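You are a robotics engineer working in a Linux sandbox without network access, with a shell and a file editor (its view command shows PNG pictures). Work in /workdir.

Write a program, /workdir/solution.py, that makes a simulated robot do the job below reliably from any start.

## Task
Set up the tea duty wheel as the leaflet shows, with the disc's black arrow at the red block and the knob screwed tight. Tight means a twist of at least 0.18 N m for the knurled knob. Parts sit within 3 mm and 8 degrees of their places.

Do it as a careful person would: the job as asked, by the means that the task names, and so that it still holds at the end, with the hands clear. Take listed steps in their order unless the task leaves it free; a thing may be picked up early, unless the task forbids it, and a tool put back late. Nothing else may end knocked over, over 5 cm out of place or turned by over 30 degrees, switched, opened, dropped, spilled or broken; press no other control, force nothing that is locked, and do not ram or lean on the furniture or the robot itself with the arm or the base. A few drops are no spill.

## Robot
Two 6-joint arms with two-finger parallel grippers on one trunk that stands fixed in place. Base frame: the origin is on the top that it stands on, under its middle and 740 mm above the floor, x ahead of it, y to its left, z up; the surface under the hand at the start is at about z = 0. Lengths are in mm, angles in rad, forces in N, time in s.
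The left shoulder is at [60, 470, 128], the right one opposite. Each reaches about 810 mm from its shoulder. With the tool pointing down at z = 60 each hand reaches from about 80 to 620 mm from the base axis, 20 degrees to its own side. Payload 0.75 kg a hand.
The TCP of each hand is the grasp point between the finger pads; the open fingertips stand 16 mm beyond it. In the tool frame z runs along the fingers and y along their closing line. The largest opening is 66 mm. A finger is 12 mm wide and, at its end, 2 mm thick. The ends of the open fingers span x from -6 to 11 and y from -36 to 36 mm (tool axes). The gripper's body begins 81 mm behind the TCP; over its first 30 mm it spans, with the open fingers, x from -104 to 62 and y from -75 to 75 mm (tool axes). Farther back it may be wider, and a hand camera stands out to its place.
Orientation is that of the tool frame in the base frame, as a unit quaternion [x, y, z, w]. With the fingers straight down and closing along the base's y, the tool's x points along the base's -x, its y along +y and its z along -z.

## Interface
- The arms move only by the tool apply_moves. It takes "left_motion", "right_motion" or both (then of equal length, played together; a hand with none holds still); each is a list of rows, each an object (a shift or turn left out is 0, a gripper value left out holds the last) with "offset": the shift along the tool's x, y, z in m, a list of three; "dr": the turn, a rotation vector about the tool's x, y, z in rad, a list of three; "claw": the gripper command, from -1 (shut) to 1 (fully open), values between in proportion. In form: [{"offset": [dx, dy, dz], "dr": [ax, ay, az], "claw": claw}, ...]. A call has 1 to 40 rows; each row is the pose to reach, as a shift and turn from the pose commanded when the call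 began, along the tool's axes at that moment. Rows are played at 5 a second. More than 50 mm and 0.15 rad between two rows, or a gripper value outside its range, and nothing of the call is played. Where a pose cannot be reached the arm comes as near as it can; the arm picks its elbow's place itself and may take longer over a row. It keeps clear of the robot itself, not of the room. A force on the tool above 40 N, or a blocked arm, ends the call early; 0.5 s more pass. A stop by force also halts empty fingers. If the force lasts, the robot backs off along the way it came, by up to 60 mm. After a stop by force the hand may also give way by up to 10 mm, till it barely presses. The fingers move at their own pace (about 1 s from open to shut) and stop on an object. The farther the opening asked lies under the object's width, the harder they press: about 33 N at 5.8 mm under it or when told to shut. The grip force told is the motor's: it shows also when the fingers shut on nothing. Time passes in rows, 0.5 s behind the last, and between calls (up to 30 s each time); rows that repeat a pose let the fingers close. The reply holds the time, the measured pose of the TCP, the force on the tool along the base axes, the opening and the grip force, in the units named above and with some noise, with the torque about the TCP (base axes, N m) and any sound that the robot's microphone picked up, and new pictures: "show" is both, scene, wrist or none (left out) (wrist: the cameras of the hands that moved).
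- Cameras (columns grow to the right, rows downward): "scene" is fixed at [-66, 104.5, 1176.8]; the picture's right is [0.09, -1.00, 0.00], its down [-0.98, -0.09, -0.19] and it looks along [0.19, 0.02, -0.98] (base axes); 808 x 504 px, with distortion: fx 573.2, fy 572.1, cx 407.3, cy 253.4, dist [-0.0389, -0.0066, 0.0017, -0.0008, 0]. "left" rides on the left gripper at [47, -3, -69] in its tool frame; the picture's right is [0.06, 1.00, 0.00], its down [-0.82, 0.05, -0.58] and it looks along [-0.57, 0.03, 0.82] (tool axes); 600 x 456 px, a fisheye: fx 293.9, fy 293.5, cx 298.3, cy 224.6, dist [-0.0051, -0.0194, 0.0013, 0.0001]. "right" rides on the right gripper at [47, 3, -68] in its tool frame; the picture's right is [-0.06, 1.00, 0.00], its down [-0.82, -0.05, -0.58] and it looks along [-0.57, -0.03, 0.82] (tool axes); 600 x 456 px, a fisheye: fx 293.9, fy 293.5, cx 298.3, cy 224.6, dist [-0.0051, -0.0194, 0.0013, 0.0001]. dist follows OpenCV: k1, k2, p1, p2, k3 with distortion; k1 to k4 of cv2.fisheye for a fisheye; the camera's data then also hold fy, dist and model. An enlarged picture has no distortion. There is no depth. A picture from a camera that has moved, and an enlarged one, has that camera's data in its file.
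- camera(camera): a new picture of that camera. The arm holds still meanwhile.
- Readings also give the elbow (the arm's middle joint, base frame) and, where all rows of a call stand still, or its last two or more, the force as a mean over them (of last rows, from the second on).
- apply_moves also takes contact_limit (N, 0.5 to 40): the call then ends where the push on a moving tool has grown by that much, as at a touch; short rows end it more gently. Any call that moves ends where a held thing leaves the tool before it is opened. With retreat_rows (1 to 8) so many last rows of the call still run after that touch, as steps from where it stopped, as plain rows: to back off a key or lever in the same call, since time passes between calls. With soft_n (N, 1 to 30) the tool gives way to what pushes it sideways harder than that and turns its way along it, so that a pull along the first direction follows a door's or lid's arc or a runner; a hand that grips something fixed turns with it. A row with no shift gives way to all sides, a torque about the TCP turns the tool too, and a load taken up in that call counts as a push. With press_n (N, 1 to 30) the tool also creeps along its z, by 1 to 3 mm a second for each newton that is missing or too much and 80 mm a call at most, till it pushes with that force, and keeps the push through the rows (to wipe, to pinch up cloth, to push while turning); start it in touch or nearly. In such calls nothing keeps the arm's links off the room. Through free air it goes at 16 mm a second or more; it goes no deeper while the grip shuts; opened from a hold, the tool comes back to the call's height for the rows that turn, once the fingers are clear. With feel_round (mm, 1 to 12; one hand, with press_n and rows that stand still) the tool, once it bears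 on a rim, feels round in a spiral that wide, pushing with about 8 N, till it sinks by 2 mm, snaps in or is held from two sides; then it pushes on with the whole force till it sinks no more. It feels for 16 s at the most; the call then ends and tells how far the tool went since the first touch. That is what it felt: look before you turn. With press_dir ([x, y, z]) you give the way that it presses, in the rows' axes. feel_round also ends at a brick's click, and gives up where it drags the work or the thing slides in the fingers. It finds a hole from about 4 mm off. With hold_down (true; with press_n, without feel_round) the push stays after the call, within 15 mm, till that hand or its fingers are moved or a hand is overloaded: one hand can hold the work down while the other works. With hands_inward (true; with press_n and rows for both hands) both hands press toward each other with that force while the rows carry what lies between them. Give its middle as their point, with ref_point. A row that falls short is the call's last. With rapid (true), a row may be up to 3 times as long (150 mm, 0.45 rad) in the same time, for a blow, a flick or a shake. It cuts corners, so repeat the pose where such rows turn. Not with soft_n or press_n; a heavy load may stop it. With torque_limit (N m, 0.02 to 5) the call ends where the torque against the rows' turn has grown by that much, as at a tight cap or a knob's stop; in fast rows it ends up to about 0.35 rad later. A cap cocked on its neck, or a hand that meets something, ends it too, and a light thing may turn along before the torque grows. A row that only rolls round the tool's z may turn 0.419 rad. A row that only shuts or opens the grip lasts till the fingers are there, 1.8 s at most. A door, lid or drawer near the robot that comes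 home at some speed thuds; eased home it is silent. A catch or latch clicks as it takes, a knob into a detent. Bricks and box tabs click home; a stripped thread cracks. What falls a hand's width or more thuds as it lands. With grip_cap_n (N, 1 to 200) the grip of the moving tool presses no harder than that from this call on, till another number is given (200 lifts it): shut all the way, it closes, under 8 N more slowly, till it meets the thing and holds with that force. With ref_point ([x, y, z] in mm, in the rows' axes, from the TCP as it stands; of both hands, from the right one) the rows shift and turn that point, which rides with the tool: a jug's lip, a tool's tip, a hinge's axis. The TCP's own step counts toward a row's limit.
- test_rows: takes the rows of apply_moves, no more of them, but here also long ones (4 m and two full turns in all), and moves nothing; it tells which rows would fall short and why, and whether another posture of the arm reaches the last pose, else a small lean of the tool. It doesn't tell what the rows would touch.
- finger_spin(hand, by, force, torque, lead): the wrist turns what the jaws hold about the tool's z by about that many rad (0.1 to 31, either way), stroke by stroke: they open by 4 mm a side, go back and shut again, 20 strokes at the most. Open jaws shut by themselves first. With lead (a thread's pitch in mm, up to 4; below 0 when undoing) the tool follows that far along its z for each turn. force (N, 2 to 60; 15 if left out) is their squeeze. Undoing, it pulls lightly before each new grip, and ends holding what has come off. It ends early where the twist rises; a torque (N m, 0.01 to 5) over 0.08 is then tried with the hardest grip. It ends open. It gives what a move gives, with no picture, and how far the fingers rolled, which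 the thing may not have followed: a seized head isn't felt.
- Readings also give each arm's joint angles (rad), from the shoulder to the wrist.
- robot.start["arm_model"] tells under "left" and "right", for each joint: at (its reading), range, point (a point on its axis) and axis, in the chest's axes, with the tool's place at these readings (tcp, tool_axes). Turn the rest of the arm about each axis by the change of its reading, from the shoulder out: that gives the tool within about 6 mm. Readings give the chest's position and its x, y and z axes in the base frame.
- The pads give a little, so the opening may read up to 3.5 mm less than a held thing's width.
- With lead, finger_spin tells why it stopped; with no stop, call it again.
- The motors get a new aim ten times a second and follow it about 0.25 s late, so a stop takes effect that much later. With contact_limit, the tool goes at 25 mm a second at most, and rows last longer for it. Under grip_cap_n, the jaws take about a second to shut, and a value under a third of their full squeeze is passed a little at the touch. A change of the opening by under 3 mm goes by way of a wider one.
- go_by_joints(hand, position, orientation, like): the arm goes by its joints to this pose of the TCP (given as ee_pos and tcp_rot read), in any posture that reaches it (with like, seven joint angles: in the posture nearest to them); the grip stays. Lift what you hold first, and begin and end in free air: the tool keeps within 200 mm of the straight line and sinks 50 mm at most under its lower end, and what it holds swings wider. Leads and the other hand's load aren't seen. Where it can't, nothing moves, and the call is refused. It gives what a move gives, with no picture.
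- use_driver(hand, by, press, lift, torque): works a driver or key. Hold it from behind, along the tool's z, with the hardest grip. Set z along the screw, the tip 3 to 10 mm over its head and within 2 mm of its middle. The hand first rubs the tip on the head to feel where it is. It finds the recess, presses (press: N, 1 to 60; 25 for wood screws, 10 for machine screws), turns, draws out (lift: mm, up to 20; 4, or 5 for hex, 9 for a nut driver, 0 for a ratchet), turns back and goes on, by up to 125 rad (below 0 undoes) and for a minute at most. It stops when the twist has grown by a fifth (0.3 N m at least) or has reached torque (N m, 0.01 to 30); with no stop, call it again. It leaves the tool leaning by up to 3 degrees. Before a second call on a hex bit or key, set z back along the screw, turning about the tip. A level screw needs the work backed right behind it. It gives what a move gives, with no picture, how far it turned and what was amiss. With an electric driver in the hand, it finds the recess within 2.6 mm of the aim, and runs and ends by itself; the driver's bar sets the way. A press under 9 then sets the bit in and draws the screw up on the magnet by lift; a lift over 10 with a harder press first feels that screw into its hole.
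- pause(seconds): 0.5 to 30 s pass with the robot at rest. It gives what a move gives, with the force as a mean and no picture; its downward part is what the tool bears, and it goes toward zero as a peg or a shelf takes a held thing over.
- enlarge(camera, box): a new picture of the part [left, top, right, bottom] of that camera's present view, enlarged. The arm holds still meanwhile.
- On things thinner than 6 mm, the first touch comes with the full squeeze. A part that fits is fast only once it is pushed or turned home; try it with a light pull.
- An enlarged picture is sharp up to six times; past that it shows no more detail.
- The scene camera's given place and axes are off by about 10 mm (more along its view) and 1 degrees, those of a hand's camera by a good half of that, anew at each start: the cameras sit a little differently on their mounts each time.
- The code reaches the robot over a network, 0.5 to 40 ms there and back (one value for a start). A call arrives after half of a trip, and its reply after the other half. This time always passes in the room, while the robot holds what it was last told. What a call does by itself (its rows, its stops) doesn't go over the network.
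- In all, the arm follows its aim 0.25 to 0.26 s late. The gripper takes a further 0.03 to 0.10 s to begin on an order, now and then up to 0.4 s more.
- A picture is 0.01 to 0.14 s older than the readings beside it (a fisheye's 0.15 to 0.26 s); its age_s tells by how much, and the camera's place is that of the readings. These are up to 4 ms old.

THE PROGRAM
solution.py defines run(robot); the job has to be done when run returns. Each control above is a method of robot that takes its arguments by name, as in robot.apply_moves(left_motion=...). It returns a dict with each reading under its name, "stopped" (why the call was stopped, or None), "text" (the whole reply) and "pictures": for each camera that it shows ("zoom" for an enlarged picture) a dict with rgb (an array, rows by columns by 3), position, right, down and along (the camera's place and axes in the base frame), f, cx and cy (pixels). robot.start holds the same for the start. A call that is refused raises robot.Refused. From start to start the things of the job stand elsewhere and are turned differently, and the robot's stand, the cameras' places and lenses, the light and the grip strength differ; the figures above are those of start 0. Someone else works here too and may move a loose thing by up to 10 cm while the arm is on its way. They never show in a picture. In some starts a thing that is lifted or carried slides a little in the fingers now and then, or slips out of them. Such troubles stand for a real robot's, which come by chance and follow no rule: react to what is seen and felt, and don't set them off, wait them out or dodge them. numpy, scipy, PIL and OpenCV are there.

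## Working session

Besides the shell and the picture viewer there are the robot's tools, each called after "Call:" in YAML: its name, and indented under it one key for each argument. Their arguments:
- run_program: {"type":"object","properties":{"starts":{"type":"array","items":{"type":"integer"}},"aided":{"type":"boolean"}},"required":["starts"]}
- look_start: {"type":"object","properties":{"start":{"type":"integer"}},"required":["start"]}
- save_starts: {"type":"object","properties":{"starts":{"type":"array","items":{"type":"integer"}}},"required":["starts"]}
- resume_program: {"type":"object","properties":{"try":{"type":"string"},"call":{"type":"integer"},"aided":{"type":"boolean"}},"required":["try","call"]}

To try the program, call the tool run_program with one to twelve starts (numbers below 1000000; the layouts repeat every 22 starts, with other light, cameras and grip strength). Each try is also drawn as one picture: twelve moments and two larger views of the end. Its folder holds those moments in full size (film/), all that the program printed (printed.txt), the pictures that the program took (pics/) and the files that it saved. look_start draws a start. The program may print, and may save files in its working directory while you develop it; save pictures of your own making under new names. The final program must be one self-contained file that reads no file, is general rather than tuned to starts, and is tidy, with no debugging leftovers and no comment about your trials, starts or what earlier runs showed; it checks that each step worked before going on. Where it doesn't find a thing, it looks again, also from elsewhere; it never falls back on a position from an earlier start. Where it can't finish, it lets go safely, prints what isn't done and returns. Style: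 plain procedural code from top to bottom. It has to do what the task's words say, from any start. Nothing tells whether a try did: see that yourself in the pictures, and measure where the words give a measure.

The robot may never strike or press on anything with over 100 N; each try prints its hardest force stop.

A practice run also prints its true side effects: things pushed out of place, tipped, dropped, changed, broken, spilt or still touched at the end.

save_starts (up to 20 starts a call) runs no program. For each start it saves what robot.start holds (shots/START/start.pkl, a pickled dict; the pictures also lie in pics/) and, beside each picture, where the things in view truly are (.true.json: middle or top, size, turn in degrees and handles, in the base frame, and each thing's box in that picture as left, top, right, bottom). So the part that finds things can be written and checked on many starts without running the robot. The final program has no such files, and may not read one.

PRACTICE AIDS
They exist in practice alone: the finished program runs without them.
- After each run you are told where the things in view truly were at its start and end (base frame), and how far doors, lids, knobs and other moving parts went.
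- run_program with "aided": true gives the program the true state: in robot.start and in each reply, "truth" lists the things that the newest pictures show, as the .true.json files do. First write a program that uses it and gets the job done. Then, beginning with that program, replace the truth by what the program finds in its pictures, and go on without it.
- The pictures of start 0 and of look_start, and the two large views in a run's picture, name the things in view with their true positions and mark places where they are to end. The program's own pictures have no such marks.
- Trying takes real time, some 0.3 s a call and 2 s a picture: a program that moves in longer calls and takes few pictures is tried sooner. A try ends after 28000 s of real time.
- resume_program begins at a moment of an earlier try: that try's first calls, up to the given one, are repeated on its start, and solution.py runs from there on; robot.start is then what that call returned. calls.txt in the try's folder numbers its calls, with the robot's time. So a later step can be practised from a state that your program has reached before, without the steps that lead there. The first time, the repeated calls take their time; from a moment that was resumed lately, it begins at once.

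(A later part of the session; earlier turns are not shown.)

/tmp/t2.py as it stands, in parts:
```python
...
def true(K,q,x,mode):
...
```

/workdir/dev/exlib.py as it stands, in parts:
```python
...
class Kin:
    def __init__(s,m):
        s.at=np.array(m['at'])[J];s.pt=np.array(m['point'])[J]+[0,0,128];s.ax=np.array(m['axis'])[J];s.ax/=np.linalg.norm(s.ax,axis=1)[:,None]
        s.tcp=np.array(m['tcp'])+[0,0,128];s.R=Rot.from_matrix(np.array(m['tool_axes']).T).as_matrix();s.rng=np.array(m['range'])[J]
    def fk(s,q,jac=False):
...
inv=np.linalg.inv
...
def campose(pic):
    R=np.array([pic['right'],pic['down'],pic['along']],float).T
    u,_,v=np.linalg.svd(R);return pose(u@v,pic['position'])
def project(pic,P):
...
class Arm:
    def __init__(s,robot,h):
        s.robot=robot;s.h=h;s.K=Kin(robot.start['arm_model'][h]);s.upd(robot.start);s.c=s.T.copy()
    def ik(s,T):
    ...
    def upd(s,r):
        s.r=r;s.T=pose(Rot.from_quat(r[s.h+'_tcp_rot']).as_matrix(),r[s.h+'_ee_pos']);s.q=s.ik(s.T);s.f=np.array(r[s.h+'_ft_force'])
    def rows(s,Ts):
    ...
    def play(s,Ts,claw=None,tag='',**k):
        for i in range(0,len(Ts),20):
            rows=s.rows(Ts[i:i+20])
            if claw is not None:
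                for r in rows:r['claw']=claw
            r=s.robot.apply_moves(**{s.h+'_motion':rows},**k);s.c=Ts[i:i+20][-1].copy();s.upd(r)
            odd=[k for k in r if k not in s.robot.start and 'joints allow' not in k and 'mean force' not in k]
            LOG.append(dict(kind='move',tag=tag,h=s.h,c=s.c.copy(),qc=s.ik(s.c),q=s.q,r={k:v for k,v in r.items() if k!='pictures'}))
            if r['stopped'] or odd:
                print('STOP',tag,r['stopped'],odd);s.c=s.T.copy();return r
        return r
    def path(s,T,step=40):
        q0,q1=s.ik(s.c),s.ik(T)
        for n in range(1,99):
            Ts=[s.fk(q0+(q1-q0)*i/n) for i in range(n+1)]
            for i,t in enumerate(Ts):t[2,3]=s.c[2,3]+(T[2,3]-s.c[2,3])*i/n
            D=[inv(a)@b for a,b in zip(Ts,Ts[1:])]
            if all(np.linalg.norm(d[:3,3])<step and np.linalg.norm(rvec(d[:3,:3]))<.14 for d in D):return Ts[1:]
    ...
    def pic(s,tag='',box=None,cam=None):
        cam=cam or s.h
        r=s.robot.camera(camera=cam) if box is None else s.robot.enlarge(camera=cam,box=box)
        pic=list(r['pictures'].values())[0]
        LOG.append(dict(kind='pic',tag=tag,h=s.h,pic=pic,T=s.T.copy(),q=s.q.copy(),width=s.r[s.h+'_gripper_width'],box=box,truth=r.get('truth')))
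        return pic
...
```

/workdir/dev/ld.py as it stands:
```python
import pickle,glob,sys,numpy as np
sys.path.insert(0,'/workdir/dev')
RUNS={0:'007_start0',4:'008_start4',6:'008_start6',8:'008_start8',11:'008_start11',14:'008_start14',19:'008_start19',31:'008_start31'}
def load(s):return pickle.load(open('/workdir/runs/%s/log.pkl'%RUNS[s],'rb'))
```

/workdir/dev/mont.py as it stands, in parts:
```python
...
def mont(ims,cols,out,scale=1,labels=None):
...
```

View /workdir/pics/m.png

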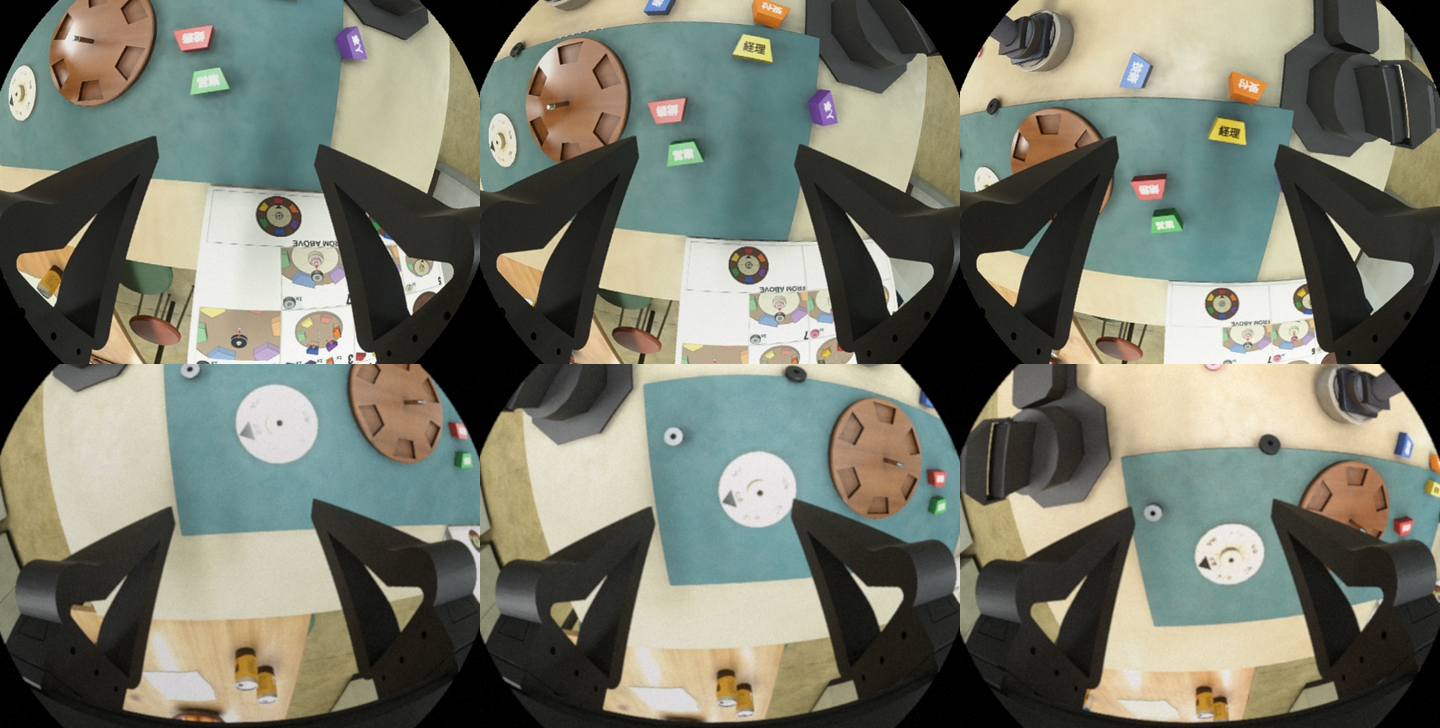

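```bash
cd /workdir; python3 - <<'E'
import sys;sys.path.insert(0,'dev')
from ld import *;from mont import mont
L=load(11)
P=[e for e in L if e['kind']=='pic']
S=[e for e in P if e['tag'].endswith('zoom')]
mont([e['pic']['rgb'] for e in S],5,'pics/m2.png',0.55)
S=[e for e in P if e['tag'].endswith('near')]
mont([e['pic']['rgb'] for e in S],4,'pics/m3.png',0.7)
E
```

```text
(no output)
```

View /workdir/pics/m2.png

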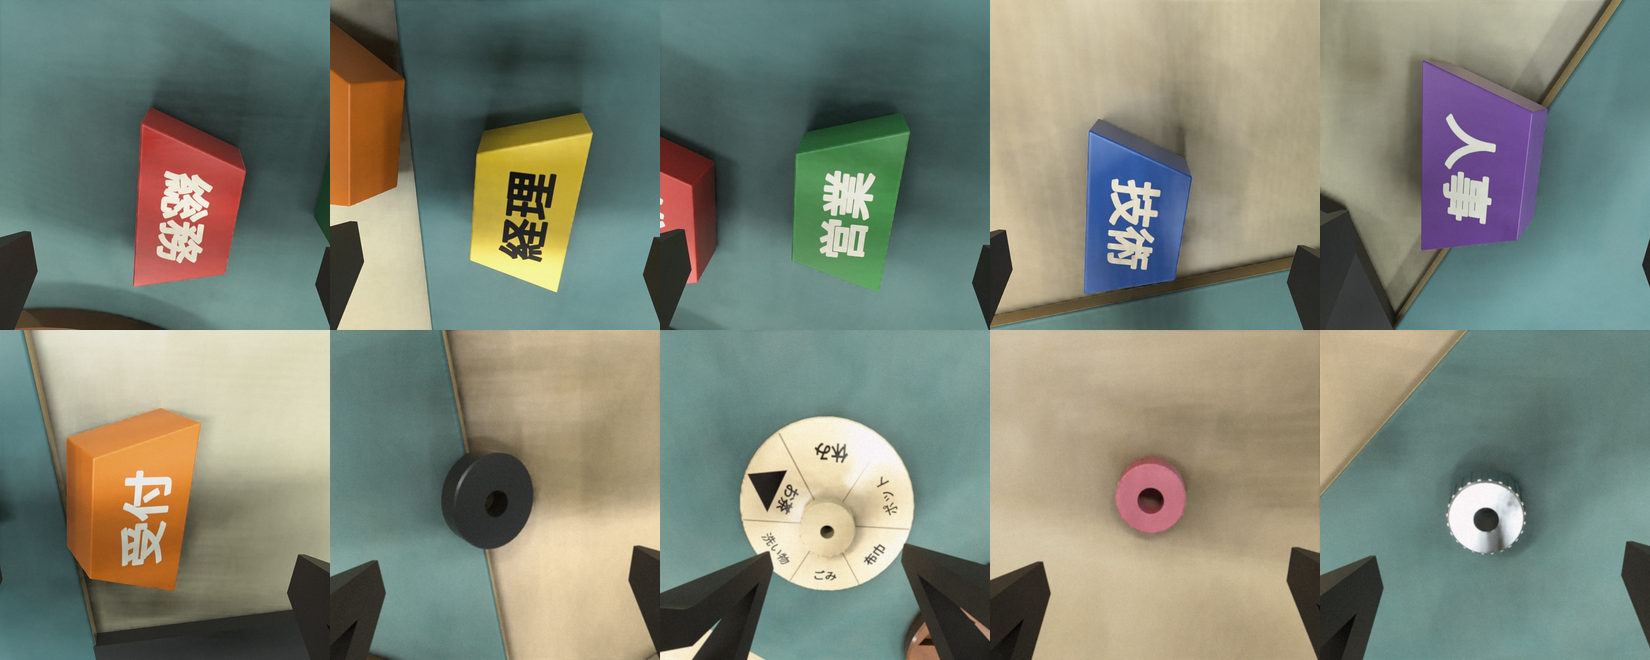

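View /workdir/pics/m3.png

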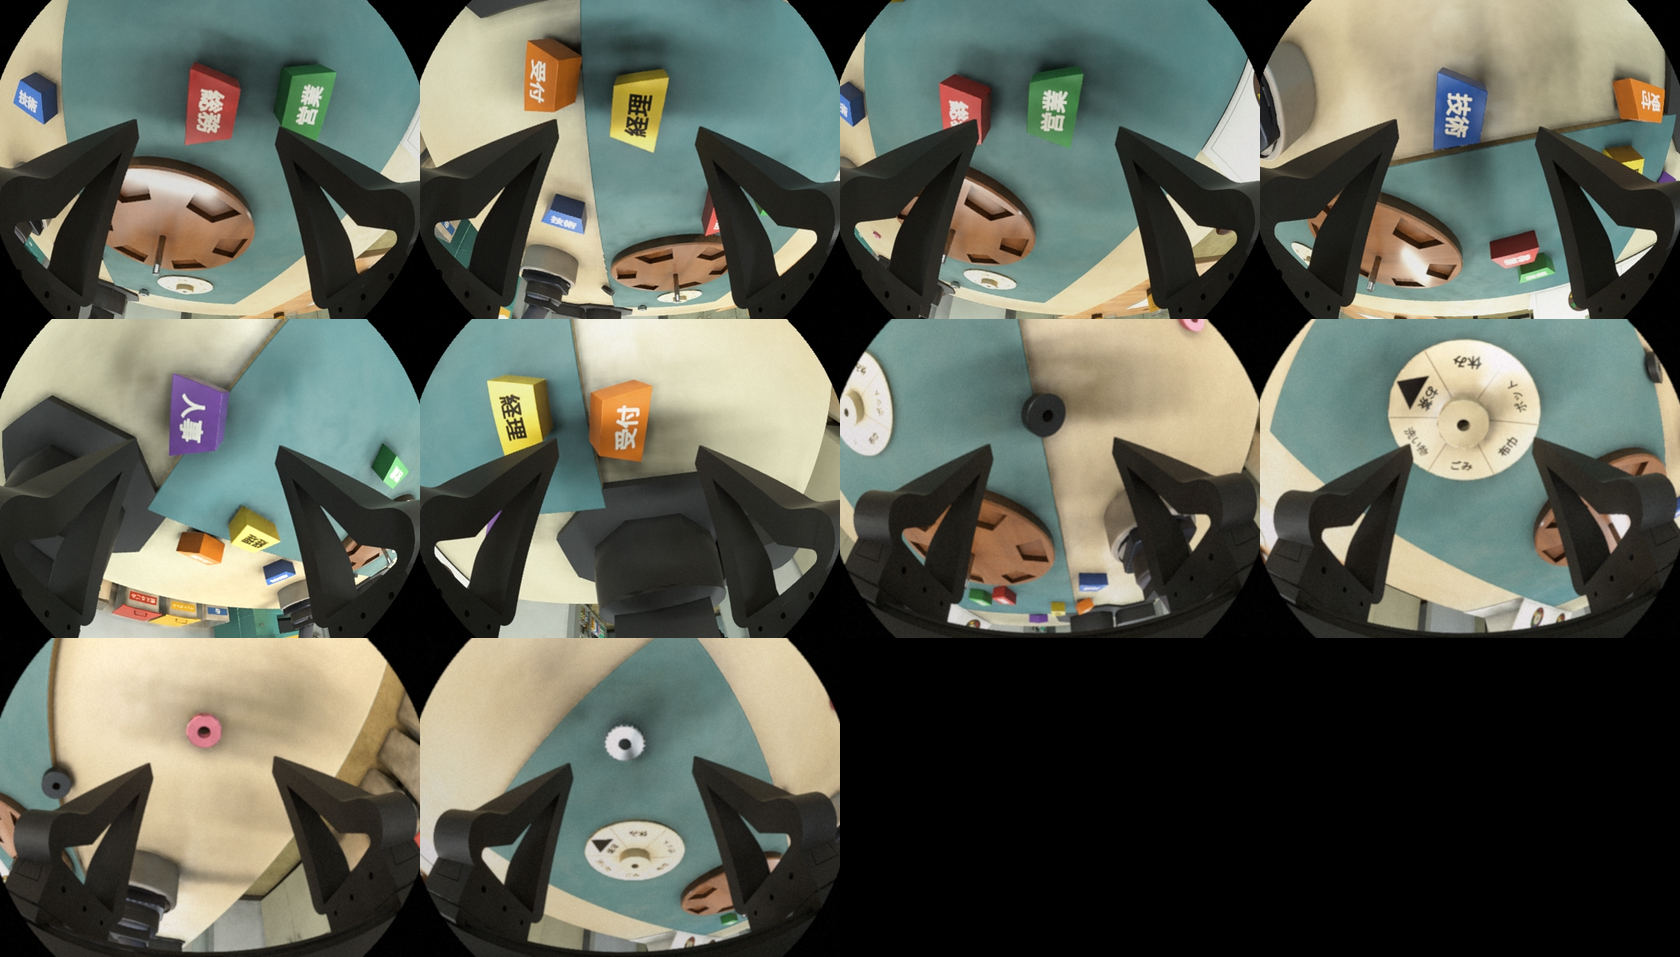

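```bash
cd /workdir; ls pics runs/002_start2/pics runs/003_start9/pics | head -80; python3 - <<'E'
import sys;sys.path.insert(0,'dev')
from ld import *;from mont import mont
from vis import *
ims=[]
for s in RUNS:
    L=load(s);t=[t for t in L[0]['start']['truth'] if 'leaflet' in t['name']]
    print(s,t)
    e=[e for e in L if e['kind']=='pic' and e['tag']=='survey'][0]
    ims.append(e['pic']['rgb'][200:456,200:500][::-1,::-1])
mont(ims,4,'pics/m.png',1.4,list(RUNS))
E
```

```text
pics:
m.png
m2.png
m3.png

runs/002_start2/pics:
000_left.json
000_left.png
000_right.json
000_right.png
000_scene.json
000_scene.png

runs/003_start9/pics:
000_left.json
000_left.png
000_right.json
000_right.png
000_scene.json
000_scene.png
0 [{'name': 'tea duty wheel leaflet', 'centre': [543.0, 420.0, 133.0], 'size': [420.0, 193.0, 265.0], 'yaw': -90.0, 'tilt': 0, 'foot_top_z': [0.0, 265.0]}]
4 []
6 [{'name': 'tea duty wheel leaflet', 'centre': [543.0, 420.0, 133.0], 'size': [420.0, 193.0, 265.0], 'yaw': -90.0, 'tilt': 0, 'foot_top_z': [0.0, 265.0]}]
8 [{'name': 'tea duty wheel leaflet', 'centre': [543.0, 420.0, 133.0], 'size': [420.0, 193.0, 265.0], 'yaw': -90.0, 'tilt': 0, 'foot_top_z': [0.0, 265.0]}]
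11 [{'name': 'tea duty wheel leaflet', 'centre': [543.0, 420.0, 133.0], 'size': [420.0, 193.0, 265.0], 'yaw': -90.0, 'tilt': 0, 'foot_top_z': [0.0, 265.0]}]
14 [{'name': 'tea duty wheel leaflet', 'centre': [543.0, 420.0, 133.0], 'size': [420.0, 193.0, 265.0], 'yaw': -90.0, 'tilt': 0, 'foot_top_z': [0.0, 265.0]}]
19 [{'name': 'tea duty wheel leaflet', 'centre': [543.0, 420.0, 133.0], 'size': [420.0, 193.0, 265.0], 'yaw': -90.0, 'tilt': 0, 'foot_top_z': [0.0, 265.0]}]
31 [{'name': 'tea duty wheel leaflet', 'centre': [543.0, 420.0, 133.0], 'size': [420.0, 193.0, 265.0], 'yaw': -90.0, 'tilt': 0, 'foot_top_z': [0.0, 265.0]}]
```

View /workdir/pics/m.png

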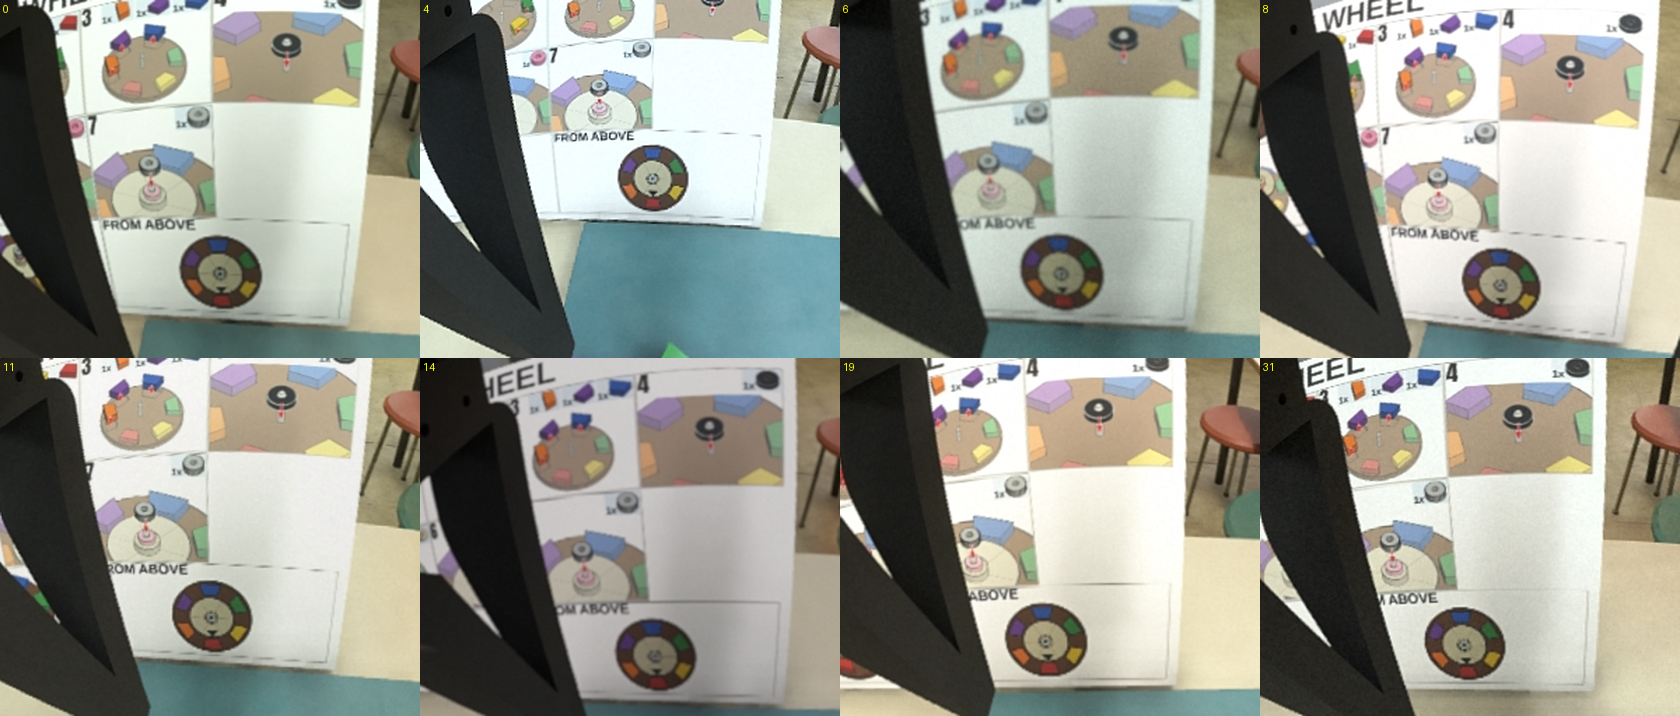

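```bash
cd /workdir; python3 - <<'E'
import json,glob,numpy as np
for s in range(20):
    T={}
    for f in glob.glob(f'shots/{s}/pics/*.true.json'):
        d=json.load(open(f))
        d=d if isinstance(d,list) else d.get('things',d)
        for t in d:T[t['name'].split()[0]]=t
    g=lambda n:(tuple(int(v) for v in T[n]['centre'][:2]),int(T[n]['yaw'])) if n in T else None
    print(s,'base',g('wheel'),'board',g('teal'),'leaf',g('tea'),'disc',g('duty'),T.get('duty',{}).get('tilt'))
E
mkdir -p src
cat > src/a_head.py <<'E'
"""Set up the tea duty wheel: six name blocks, spacer, disc, washer and knob.

Each arm first calibrates itself and its hand camera on the wheel base. Parts are found in the hand
cameras' pictures by fitting their outlines, and are measured again in the fingers before they go in.
Poses are 4 x 4 matrices in the base frame; lengths are in mm.
"""
from itertools import product
from types import SimpleNamespace

import cv2
import numpy as np
from numpy.linalg import inv, norm
from scipy.ndimage import gaussian_filter1d
from scipy.optimize import least_squares
from scipy.spatial.transform import Rotation

DEG = np.pi / 180
X, Y, Z = np.eye(3)

# The leaflet: pockets counter-clockwise from the one nearest the robot, and the order of the steps.
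POCKET_ORDER = ["red", "yellow", "green", "blue", "purple", "orange"]
BLOCK_STEPS = ["green", "yellow", "red", "orange", "purple", "blue"]
POST_STEPS = ["spacer", "disc", "washer", "knob"]

# The base has its origin in the middle of its top face, a part in the middle of its body.
BOARD_TOP = 10.0
BASE_TOP = 26.0
BASE_RADIUS = 105.0
BASE_CHAMFER = 2.1
POST_HEIGHT = 49.0
POCKET_CORNERS = np.array([[63.4, -17.6, 0], [94.3, -26.5, 0], [94.3, 26.5, 0], [63.4, 17.6, 0]])
POCKET_MIDDLE = 78.85
POCKET_DEPTH = 8.0
BLOCK_OUTLINE = np.array([[-26.0, -15], [26.0, -15], [17.3, 15], [-17.3, 15]])
BLOCK_HEIGHT = 25.0
ROUND_PARTS = {"spacer": (16.0, 10.0), "disc": (18.0, 18.0), "washer": (12.0, 9.0), "knob": (12.3, 17.0)}
HOLE_RADIUS = 4.4
DISC_RADIUS = 58.0
DISC_FACE = -3.0

# Hue is the direction of (log R/G, log B/G).
HUES = {"red": -5, "yellow": -83, "green": 218, "blue": 130, "purple": 58, "orange": -58, "washer": 12}
BOARD_CHROMA = np.array([-0.23, 0.0])

FINGER_TIP = np.array([3.0, 0, 16.2])
JOINTS = [0, 1, 3, 4, 5, 6]


class Setback(Exception):
    """A step went wrong and has to be taken up again."""


# ---------------------------------------------------------------- geometry

def pose(rotation=np.eye(3), position=(0, 0, 0)):
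    """A pose, or a stack of poses, from rotation matrices and positions."""
    result = np.zeros(np.broadcast_shapes(np.shape(rotation)[:-2], np.shape(position)[:-1]) + (4, 4))
    result[..., :3, :3] = rotation
    result[..., :3, 3] = position
    result[..., 3, 3] = 1
    return result


def shift(vector):
    return pose(position=vector)


def turn(vector):
    return pose(Rotation.from_rotvec(vector).as_matrix())


def nudge(step):
    """The pose given by a rotation vector followed by a position."""
    return shift(step[..., 3:]) @ turn(step[..., :3])


def difference(start, end):
    """Rotation vector and position of one pose in the frame of another."""
    change = inv(start) @ end
    return np.r_[Rotation.from_matrix(change[:3, :3]).as_rotvec(), change[:3, 3]]


def transform(frame, points):
    return np.asarray(points) @ np.swapaxes(frame[..., :3, :3], -1, -2) + frame[..., None, :3, 3]


def unit(vectors):
    return vectors / (norm(vectors, axis=-1, keepdims=True) + 1e-9)


def wrap(angle, period=2 * np.pi):
    return (angle + period / 2) % period - period / 2


def heading(frame):
    return np.arctan2(frame[1, 0], frame[0, 0])


def tilt(frame):
    return np.arccos(np.clip(frame[..., 2, 2], -1, 1))


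def circle(radius, height, count=16):
    angles = np.arange(count) * 2 * np.pi / count
    return np.c_[radius * np.cos(angles), radius * np.sin(angles), np.full(count, height)]


def hand_down(position, yaw, pitch=0.0, roll=0.0):
    """A tool pose with the fingers down; at zero yaw they close along the base's y."""
    return shift(position) @ turn(Z * yaw) @ turn(Y * (np.pi + pitch)) @ turn(X * roll)


# ---------------------------------------------------------------- kinematics

def forward(arm, joints, with_jacobian=False):
    frame, points, axes = np.eye(4), [], []
    for point, axis, angle in zip(arm.joint_points, arm.joint_axes, joints - arm.joints_at):
        points.append(transform(frame, [point])[0])
        axes.append(frame[:3, :3] @ axis)
        rotation = cv2.Rodrigues(axis * angle)[0]
        frame = frame @ pose(rotation, point - rotation @ point)
    tool = frame @ arm.tool_at
    if with_jacobian:
        return tool, np.hstack([axes, np.cross(axes, tool[:3, 3] - np.array(points))]).T
    return tool


def inverse(arm, tool):
    """The elbow-up joint angles for a tool pose."""
    wrist = tool[:3, 3] - 200 * tool[:3, 2] - arm.joint_points[0]
    azimuth, yaw = np.arctan2(wrist[1], wrist[0]), np.arctan2(-tool[0, 1], tool[1, 1])
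    sense = arm.joint_axes[0, 2]
    joints = np.array([azimuth * sense, 0.3, 1.4, 0, 1.5, (azimuth - yaw) * sense])
    for _ in range(30):
        reached, jacobian = forward(arm, joints, True)
        error = (difference(reached, tool).reshape(2, 3) @ reached[:3, :3].T).ravel()
        step = np.linalg.lstsq(jacobian, error, rcond=None)[0]
        joints += step * min(1, 0.4 / (abs(step).max() + 1e-9))
        if abs(step).max() < 1e-6:
            break
    return wrap(joints)


def tool_pose(arm):
    """Where the tool truly is: the reading, corrected by the calibrated joint offsets."""
    return forward(arm, arm.joints + arm.offsets)


def joints_for(arm, tool):
    """The joint readings at which the tool truly has this pose."""
    return wrap(inverse(arm, tool) - arm.offsets)


def read_pose(reply, side):
    return pose(Rotation.from_quat(reply[side + "_tcp_rot"]).as_matrix(), reply[side + "_ee_pos"])


def camera_pose(picture):
    axes = np.array([picture["right"], picture["down"], picture["along"]], float).T
    return pose(Rotation.from_matrix(axes).as_matrix(), picture["position"])


def make_arm(robot, side):
    start = robot.start
    model, chest = start["arm_model"][side], np.array(start["chest position"])
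    tool_axes = Rotation.from_matrix(np.array(model["tool_axes"]).T).as_matrix()
    given_mount = inv(read_pose(start, side)) @ camera_pose(start["pictures"][side])
    arm = SimpleNamespace(
        robot=robot, side=side, sign=1 if side == "left" else -1,
        joint_points=np.array(model["point"])[JOINTS] + chest, joint_axes=unit(np.array(model["axis"])[JOINTS]),
        joints_at=np.array(model["at"])[JOINTS], limits=np.array(model["range"])[JOINTS],
        tool_at=pose(tool_axes, model["tcp"] + chest), lens=start["pictures"][side],
        given_mount=given_mount, mount=given_mount, offsets=np.zeros(6), calibrated=False,
        slack_middle=np.zeros(6), opening=start[side + "_gripper_width"], holding=None,
        base=None, board=None, spots={})
    arm.joints = inverse(arm, read_pose(start, side))
    arm.aim = arm.joints.copy()
    return arm


E
cat > src/c_view.py <<'E'
# ---------------------------------------------------------------- pictures

def make_view(arm, picture):
    """A picture as a pinhole view with logarithmic colours, placed by the arm's calibration."""
    rgb, focal, centre = picture["rgb"], picture["f"], (picture["cx"], picture["cy"])
    valid = np.ones(rgb.shape[:2], np.uint8)
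    if picture.get("model") == "fisheye":
        valid = cv2.circle(valid * 0, (round(centre[0]), round(centre[1])), 292, 1, -1)
        lens = np.array([[focal, 0, centre[0]], [0, picture["fy"], centre[1]], [0, 0, 1]])
        centre = (480, 370)
        pinhole = np.array([[focal, 0, centre[0]], [0, focal, centre[1]], [0, 0, 1]])
        maps = cv2.fisheye.initUndistortRectifyMap(
            lens, np.array(picture["dist"], float), np.eye(3), pinhole, (960, 560), cv2.CV_32FC1)
        rgb = cv2.remap(rgb, *maps, cv2.INTER_CUBIC, borderMode=cv2.BORDER_REPLICATE)
        valid = cv2.remap(valid, *maps, cv2.INTER_NEAREST)
    joints = inverse(arm, camera_pose(picture) @ inv(arm.given_mount))
    tool = forward(arm, joints + arm.offsets)
    view = SimpleNamespace(image=np.log(rgb.astype(np.float32) + 8), focal=focal, centre=np.array(centre), joints=joints,
                           tool=tool, camera=tool @ arm.mount, free=valid, cast=np.zeros(2))
    fingers = [transform(tool, finger_points(arm.opening, side)) for side in (-1, 1)]
    return without(view, fingers, 1.0 if arm.calibrated else 8.0)


def take_view(arm):
    return make_view(arm, arm.robot.camera(camera=arm.side)["pictures"][arm.side])


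def take_closeup(arm, point, radius):
    """An enlarged view of what lies within the radius of a point."""
    lens = arm.lens
    seen = transform(inv(tool_pose(arm) @ arm.mount), [point])[0]
    middle = lens["f"] * np.arctan2(norm(seen[:2]), seen[2]) * unit(seen[:2]) + [lens["cx"], lens["cy"]]
    size = np.array(lens["rgb"].shape[1::-1])
    half = np.clip(lens["f"] * radius / norm(seen), 50, 200)
    middle = np.clip(middle, half, size - half)
    box = [int(value) for value in np.r_[middle - half, middle + half]]
    return make_view(arm, arm.robot.enlarge(camera=arm.side, box=box)["pictures"]["zoom"])


def finger_points(opening, side):
    """Corners of the convex hull of one finger, in the tool frame."""
    corners = np.array([[8.8, 0, 16.2], [-1.8, 0, 16.2], [8.8, 1.5, 16.2], [-26, 6, -52], [18, 28, -34], [0, 70, -45]])
    return (corners + Y * opening / 2) * [1, side, 1]


def project(view, points):
    seen = transform(inv(view.camera), points)
    return view.focal * seen[..., :2] / np.maximum(seen[..., 2:], 1.0) + view.centre


def pixel_rays(view, pixels):
    flat = (np.asarray(pixels, float) - view.centre) / view.focal
    return np.concatenate([flat, np.ones_like(flat[..., :1])], -1) @ view.camera[:3, :3].T


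def pixels_per_mm(view, point):
    return view.focal / max(transform(inv(view.camera), [point])[0, 2], 30)


def sample(image, pixels):
    grid = np.ascontiguousarray(pixels, np.float32).reshape(len(pixels), -1, 2)
    values = cv2.remap(image, grid, None, cv2.INTER_LINEAR)
    return values.reshape(pixels.shape[:-1] + image.shape[2:])


def without(view, bodies, margin=1.5):
    """The view with the pixels left out that these convex bodies cover."""
    free = view.free.copy()
    for body in bodies:
        grown = (body[:, None] + margin * np.vstack([np.eye(3), -np.eye(3)])).reshape(-1, 3)
        if transform(inv(view.camera), grown)[:, 2].max() > 10:
            cv2.fillConvexPoly(free, cv2.convexHull(project(view, grown).round().astype(np.int32)), 0)
    return SimpleNamespace(**{**vars(view), "free": free})


def chroma(image):
    return image[..., [0, 2]] - image[..., 1:2]


# ---------------------------------------------------------------- outlines of the things

BRIGHTER = np.full(3, 1 / 3)
REDDER = np.array([1.0, -1, 0])
ANY_CHANGE = np.zeros(3)


def edges_along(corners, spacing, contrast):
    """Rows of point, direction and contrast along a closed line.

    Seen with the line running counter-clockwise, the contrast weighs the colours inside against outside.
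    """
    rows = []
    for start, end in zip(corners, np.roll(corners, -1, 0)):
        count = max(1, int(norm(end - start) / spacing))
        rows += [np.r_[start + (end - start) * (step + 1) / (count + 1), unit(end - start), contrast]
                 for step in range(count)]
    return np.array(rows)


def edges_round(radius, height, count, contrast):
    outward = circle(1, 0, count)
    return np.hstack([circle(radius, height, count), np.cross(Z, outward), np.tile(contrast, (count, 1))])


POCKET_EDGES = [edges_along(transform(turn(Z * k * 60 * DEG), POCKET_CORNERS), 2.5, -BRIGHTER) for k in range(6)]


def base_edges(eye, pockets=range(6)):
    """The rim and the mouths of the given pockets, as seen from the eye."""
    rim = edges_round(BASE_RADIUS - BASE_CHAMFER, 0, 180, REDDER)
    outward = unit(rim[:, :3])
    chamfer_seen = ((eye - rim[:, :3]) * (outward + Z)).sum(1) > 0
    rim[:, :3] += chamfer_seen[:, None] * (outward - Z) * BASE_CHAMFER
    wall_seen = ((eye - rim[:, :3]) * outward).sum(1) > 0
    return np.vstack([rim[~wall_seen]] + [POCKET_EDGES[k] for k in pockets])


def body_points(name):
    """Corners of a part's convex hull, in its own frame."""
    if name in POCKET_ORDER:
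        top = BLOCK_HEIGHT / 2
        layers = [(0, top), (0, 1.5 - top), (1.5, -top)]
        return np.array([np.r_[corner - inset * np.sign(corner), height]
                         for inset, height in layers for corner in BLOCK_OUTLINE])
    radius, height = ROUND_PARTS[name]
    if name == "disc":
        return np.vstack([circle(radius, height / 2), circle(DISC_RADIUS, DISC_FACE), circle(DISC_RADIUS, -height / 2)])
    return np.vstack([circle(radius, height / 2), circle(radius, -height / 2)])


def face_edges(name, count):
    """The circles on top of a round part."""
    radius, height = ROUND_PARTS[name]
    edges = [edges_round(radius, height / 2, count, ANY_CHANGE), edges_round(HOLE_RADIUS, height / 2, count // 2, ANY_CHANGE)]
    if name == "disc":
        edges.append(edges_round(DISC_RADIUS, DISC_FACE, 2 * count, ANY_CHANGE))
    return np.vstack(edges)


def part_edges(name, eye):
    """The edges of a part as seen from the eye: a block's silhouette, or a round part's circles."""
    if name in POCKET_ORDER:
        corners = body_points(name)
        along = unit(-eye)
        across = unit(np.cross(along, np.eye(3)[np.argmin(abs(along))]))
        rays = corners - eye
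        flat = rays @ np.c_[across, np.cross(across, along)] / (rays @ along)[:, None]
        hull = cv2.convexHull(np.float32(flat * 1000), returnPoints=False).ravel()
        red, blue = np.cos(HUES[name] * DEG), np.sin(HUES[name] * DEG)
        return edges_along(corners[hull], 1.5, [red, -red - blue, blue])
    edges = face_edges(name, 60)
    if name in ("spacer", "washer"):
        radius, height = ROUND_PARTS[name]
        foot = edges_round(radius, -height / 2, 60, ANY_CHANGE)
        edges = np.vstack([edges, foot[(unit(eye - foot[:, :3]) * foot[:, :3] * [1, 1, 0]).sum(1) > 0.1 * radius]])
    return edges


# ---------------------------------------------------------------- fitting outlines to pictures

def find_edges(view, frame, edges, reach):
    """Search across each edge, within reach (mm), for the best step in the picture."""
    pixels = project(view, transform(frame, edges[:, :3]))
    along = unit(project(view, transform(frame, edges[:, :3] + 0.1 * edges[:, 3:6])) - pixels)
    outward = np.c_[-along[:, 1], along[:, 0]]
    scale = pixels_per_mm(view, frame[:3, 3])
    spacing = max(0.5, reach * scale / 10)
    reach = max(2.0, reach * scale)
    count = int(reach / spacing) + 5
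    across = np.arange(-count, count + 1) * spacing
    line = pixels[:, None] + across[:, None] * outward[:, None]
    patch = line[:, :, None] + np.linspace(-1, 1, 5)[:, None] * max(2, 0.6 * scale) * along[:, None, None]
    slope = -gaussian_filter1d(sample(view.image, patch).mean(2), 1.6, axis=1, order=1)
    signed = edges[:, 6:].any(1)
    strength = np.where(signed[:, None], np.einsum("nsc,nc->ns", slope, edges[:, 6:]), norm(slope, axis=2) / 2)
    free = sample(view.free, line) > 0
    peaks = (strength >= np.roll(strength, 1, 1)) & (strength > np.roll(strength, -1, 1)) & (abs(across) <= reach) & free
    best = np.argmax(peaks * np.sqrt(np.maximum(strength, 0)) * np.exp(-(across / reach) ** 2), 1).clip(1, 2 * count - 1)
    rows = np.arange(len(edges))
    before, peak, after = (strength[rows, best + k] for k in (-1, 0, 1))
    offset = across[best] + spacing * np.clip((before - after) / np.minimum(2 * (before - 2 * peak + after), -1e-9), -1, 1)
    visible = free[:, count]
    weight = np.clip((peak - 0.004) / 0.015, 0, 1) * peaks[rows, best] * visible
    return SimpleNamespace(view=view, points=edges[:, :3], pixels=pixels + offset[:, None] * outward, outward=outward,
                           weight=weight, visible=visible, scale=scale)


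def edge_errors(found, frame):
    """How far the found edges lie from those of the thing at this pose, in mm."""
    return np.concatenate([((project(f.view, transform(frame, f.points)) - f.pixels) * f.outward).sum(1) / f.scale
                           for f in found])


def fit_pose(views, edges_from, frame, reaches, spread=(0.3, 0.3, 0.3, 20, 20, 20), prior=None):
    """Fit a thing's pose to the views; spread is the freedom it has about the prior pose, in its own axes.

    The result holds the pose, the share of the visible edges that match, and the number of those.
    """
    prior = frame if prior is None else prior
    stiffness = (0.5 / np.array(spread, float)) ** 2
    for reach in reaches:
        found = [find_edges(view, frame, edges_from((inv(frame) @ view.camera)[:3, 3]), reach) for view in views]
        weight = np.concatenate([f.weight for f in found])
        for softness in (0.5, 0.3, 0.2, 0.2):
            errors = edge_errors(found, frame)
            jacobian = np.array([edge_errors(found, frame @ nudge(1e-4 * step)) - errors for step in np.eye(6)]).T / 1e-4
            trust = weight / (1 + (errors / (softness * reach)) ** 2)
            pull = jacobian.T @ (trust * errors) + stiffness * difference(prior, frame)
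            frame = frame @ nudge(-np.linalg.solve(jacobian.T @ (jacobian * trust[:, None]) + np.diag(stiffness), pull))
    limit = np.concatenate([np.full(len(f.weight), max(0.4, 0.8 / f.scale)) for f in found])
    matched = (abs(edge_errors(found, frame)) < limit) & (weight > 0.2)
    visible = sum(f.visible.sum() for f in found)
    return SimpleNamespace(pose=frame, share=matched.sum() / max(visible, 1), count=matched.sum(), found=found,
                           matched=matched)


def direction_field(view, scale, tolerance):
    """Per pixel, the doubled angle of the edges nearby, as a vector that saturates with their contrast."""
    fine = max(1.0, 0.25 * scale)
    smooth = cv2.GaussianBlur(view.image, (0, 0), fine)
    dx, dy = (cv2.Sobel(smooth, cv2.CV_32F, k, 1 - k) * fine / 8 for k in (1, 0))
    field = np.dstack([(dx * dx - dy * dy).sum(2), 2 * (dx * dy).sum(2)])
    field *= (view.free / ((dx * dx + dy * dy).sum(2) + 0.003))[..., None]
    return cv2.GaussianBlur(field, (0, 0), tolerance * scale)


def hunt(views, edges, frames, tolerances, keep=150):
    """Breed the poses whose edges agree best with the views; returns them, the best first."""
    random = np.random.default_rng(0)
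    size = norm(edges[:, :2], axis=1).max()
    for stage, tolerance in enumerate(tolerances):
        if stage:
            steps = random.normal(size=(40 * keep, 6)) * tolerance * np.repeat([1.5 / size, 1], 3)
            frames = np.concatenate([frames, np.tile(frames, (40, 1, 1)) @ nudge(steps)])
        scores = np.zeros(len(frames))
        for view in views:
            field = direction_field(view, pixels_per_mm(view, frames[:, :3, 3].mean(0)), tolerance)
            for first in range(0, len(frames), 5000):
                batch = frames[first:first + 5000]
                pixels = project(view, transform(batch, edges[:, :3]))
                along = unit(project(view, transform(batch, edges[:, :3] + 0.1 * edges[:, 3:6])) - pixels)
                seen = sample(field, pixels)
                agreement = seen[..., 0] * (1 - 2 * along[..., 0] ** 2) - seen[..., 1] * 2 * along[..., 0] * along[..., 1]
                scores[first:first + 5000] += agreement.mean(1)
        frames = frames[np.argsort(-scores)[:keep]]
    return frames


def scatter(middle, extent, count, lean=0.0):
    """Poses strewn evenly through a box, leaning by up to the given angle."""
    random = np.random.default_rng(0)
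    direction, angle = random.uniform(0, 2 * np.pi, count), random.uniform(0, lean, count)
    leans = np.c_[np.cos(direction), np.sin(direction), np.zeros(count)] * angle[:, None]
    return shift(middle + random.uniform(-1, 1, (count, 3)) * extent) @ turn(leans)


def hunt_base(view, middle, extent):
    """Fit the base somewhere in a box; of its six equal turns, the result has the one nearest to zero."""
    rim = edges_round(BASE_RADIUS, -BASE_CHAMFER, 60, REDDER)
    frames = hunt([view], rim, scatter(middle, extent, 15000, 5 * DEG), (5, 3, 2))
    frames = (frames[:, None] @ turn(np.outer(np.arange(0, 60, 2) * DEG, Z))).reshape(-1, 4, 4)
    frames = hunt([view], np.vstack([rim] + POCKET_EDGES)[::3], frames, (2, 1.5, 1))
    fit = fit_pose([view], base_edges, frames[0], (4, 2.5, 1.5, 1), (0.1, 0.1, 0.1, 20, 20, 20))
    fit.pose = fit.pose @ turn(Z * (wrap(heading(fit.pose), 60 * DEG) - heading(fit.pose)))
    return fit


E
cat > dev/off.py <<'E'
import sys,os,time,pickle,numpy as np,cv2
sys.path.insert(0,'/workdir/dev');sys.path.insert(0,'/workdir')
from ld import *;from mont import mont
import glob
exec(''.join(open(f).read() for f in sorted(glob.glob('/workdir/src/*.py'))))
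def arms(L):
    r=SimpleNamespace(start=L[0]['start']);return {h:make_arm(r,h) for h in('left','right')}
def truth(L):
    m={'wheel':'base','black':'spacer','duty':'disc','pink':'washer','knurled':'knob','teal':'board'}
    return {m.get(t['name'].split()[0],t['name'].split()[0]):t for t in L[0]['start']['truth']}
def vw(arm,e):
    arm.opening=e['width'];return make_view(arm,e['pic'])
def rgb(view,mask=True):
    im=np.clip(np.exp(view.image)-8,0,255)
    if mask:im=np.where(view.free[...,None]>0,im,im*.6+[0,0,90])
    return np.ascontiguousarray(im.astype(np.uint8))
def show(fit,k=0,s=1):
    f=fit.found[k];im=cv2.resize(rgb(f.view),None,fx=s,fy=s,interpolation=cv2.INTER_CUBIC);o=sum(len(g.weight) for g in fit.found[:k])
    for p,m,v in zip(project(f.view,transform(fit.pose,f.points)),fit.matched[o:],f.visible):
        if v:cv2.circle(im,tuple(int(x) for x in (p+.5)*s),2,(0,255,0) if m else (255,0,255),-1)
    return im
E
cat > /tmp/t1.py <<'E'
from off import *
ims=[]
for s in [11,6]:
    L=load(s);A=arms(L)
    for h in A:
        for e in [e for e in L if e['kind']=='pic' and e['h']==h and e['tag']=='cal'][:3]:
            t=time.time();v=vw(A[h],e);f=hunt_base(v,np.array([230,0,26]),[130,130,25]);print(s,h,f.pose[:3,3].round(1),round(heading(f.pose)/DEG,1),round(tilt(f.pose)/DEG,1),round(f.share,2),f.count,round(time.time()-t,1))
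            ims.append(show(f))
mont(ims,3,'pics/m.png',.6)
E
PYTHONPATH=dev python3 /tmp/t1.py
```

```text
0 base ((215, 20), -90) board ((270, 20), -90) leaf ((543, 420), -90) disc ((235, -195), 25) 0
1 base ((190, 24), -178) board ((270, 20), -90) leaf ((546, 410), -90) disc ((235, -195), 25) 0
2 base ((215, 20), -90) board ((270, 20), -90) leaf ((543, 420), -90) disc ((250, -210), 131) 0
3 base ((202, 27), 97) board ((270, 20), -90) leaf ((543, 420), -90) disc ((254, -184), 66) 0
4 base ((223, 19), 100) board ((370, 20), -90) leaf None disc ((346, -217), 67) 0
5 base ((215, 20), -90) board None leaf ((543, 420), -90) disc ((165, -169), -176) 0
6 base ((215, 20), -90) board ((270, 20), -90) leaf ((543, 420), -90) disc ((252, -264), -95) 0
7 base ((202, -17), 2) board ((270, 20), -90) leaf ((543, 420), -90) disc ((255, -227), -74) 0
8 base ((215, 20), -90) board ((270, 20), -90) leaf ((543, 420), -90) disc ((235, -195), 25) 0
9 base ((190, -18), -90) board ((245, -18), -90) leaf ((543, 420), -90) disc ((243, -292), 90) 0
10 base ((215, 20), -90) board ((270, 20), -90) leaf ((543, 420), -90) disc ((249, -213), -107) 0
11 base ((215, 20), -90) board ((270, 20), -90) leaf ((543, 420), -90) disc ((274, -194), 16) 0
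12 base ((215, 20), -90) board ((270, 20), -90) leaf ((543, 420), -90) disc ((274, -202), 42) 0
13 base ((203, 35), -90) board ((258, 35), -90) leaf ((543, 420), -90) disc ((254, -168), -127) 0
14 base ((215, 20), -90) board ((270, 20), -90) leaf ((543, 420), -90) disc ((259, -265), -102) 0
15 base ((215, 20), -90) board ((270, 20), -90) leaf ((543, 420), -90) disc ((226, -243), 77) 0
16 base ((215, 20), -90) board ((270, 20), -90) leaf ((543, 420), -90) disc ((241, -224), 102) 0
17 base ((215, 20), -90) board ((270, 20), -90) leaf ((543, 420), -90) disc ((235, -195), 25) 0
18 base ((215, 20), -90) board ((270, 20), -90) leaf ((543, 420), -90) disc ((235, -195), 25) 0
19 base ((215, 20), -90) board ((270, 20), -90) leaf ((543, 420), -90) disc ((235, -195), 25) 0Traceback (most recent call last):
  File "/tmp/t1.py", line 1, in <module>
    from off import *
  File "/workdir/dev/off.py", line 1, in <module>
    import sys,os,time,pickle,numpy as np,cv2
ModuleNotFoundError: No module named 'cv2'
```

View /workdir/pics/m.png

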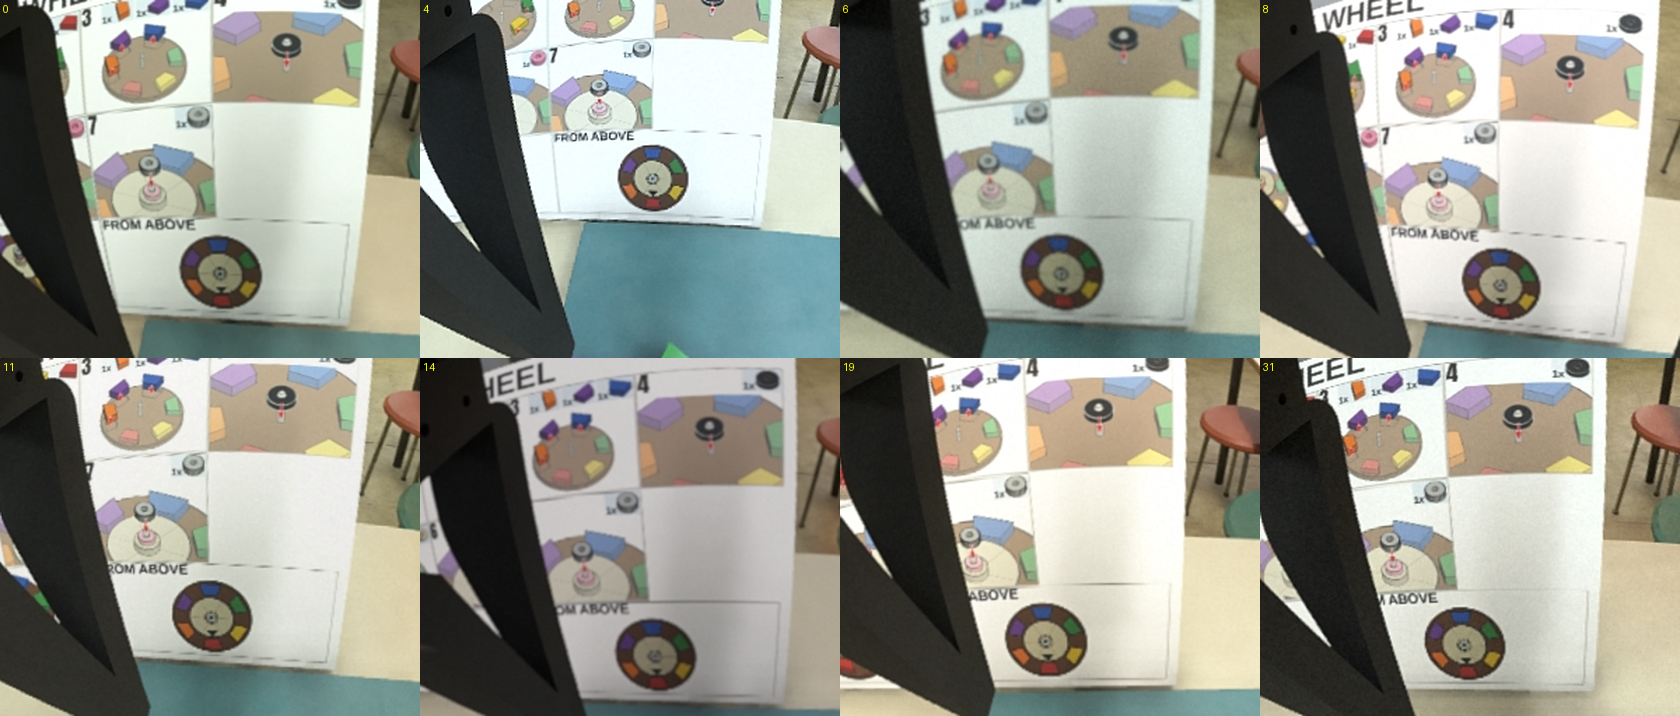

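```bash
cd /workdir; echo $PYTHONPATH; cat > py <<'E'
#!/bin/bash
cd /workdir; PYTHONPATH=$PYTHONPATH:/workdir/dev exec python3 "$@"
E
chmod +x py; ./py /tmp/t1.py
```

```text
11 left [228.9  13.1  22.8] -0.7 3.7 0.93 399 0.9
11 left [222.6  14.5  24.3] -1.4 2.9 0.97 336 0.8
11 left [224.7  13.7  25.4] -1.9 4.3 0.96 315 0.9
11 right [220.4  13.8  11.6] 0.2 2.0 0.94 406 0.8
11 right [216.2  19.3  11.3] -0.1 1.7 0.92 321 0.8
11 right [220.2   9.1  10.3] -0.1 1.5 0.89 329 0.8
6 left [211.8  20.4  39.6] -0.7 2.0 0.93 365 0.8
6 left [211.5  25.1  39.1] -0.5 2.0 0.89 267 0.9
6 left [216.9  21.6  38.6] -0.3 1.6 0.87 273 0.9
6 right [211.2  16.4  25.1] -0.4 2.0 0.95 366 0.9
6 right [213.2  18.5  24.4] -0.7 2.1 0.97 327 0.9
6 right [211.8  15.1  24. ] -1.0 1.6 0.98 313 0.9
```

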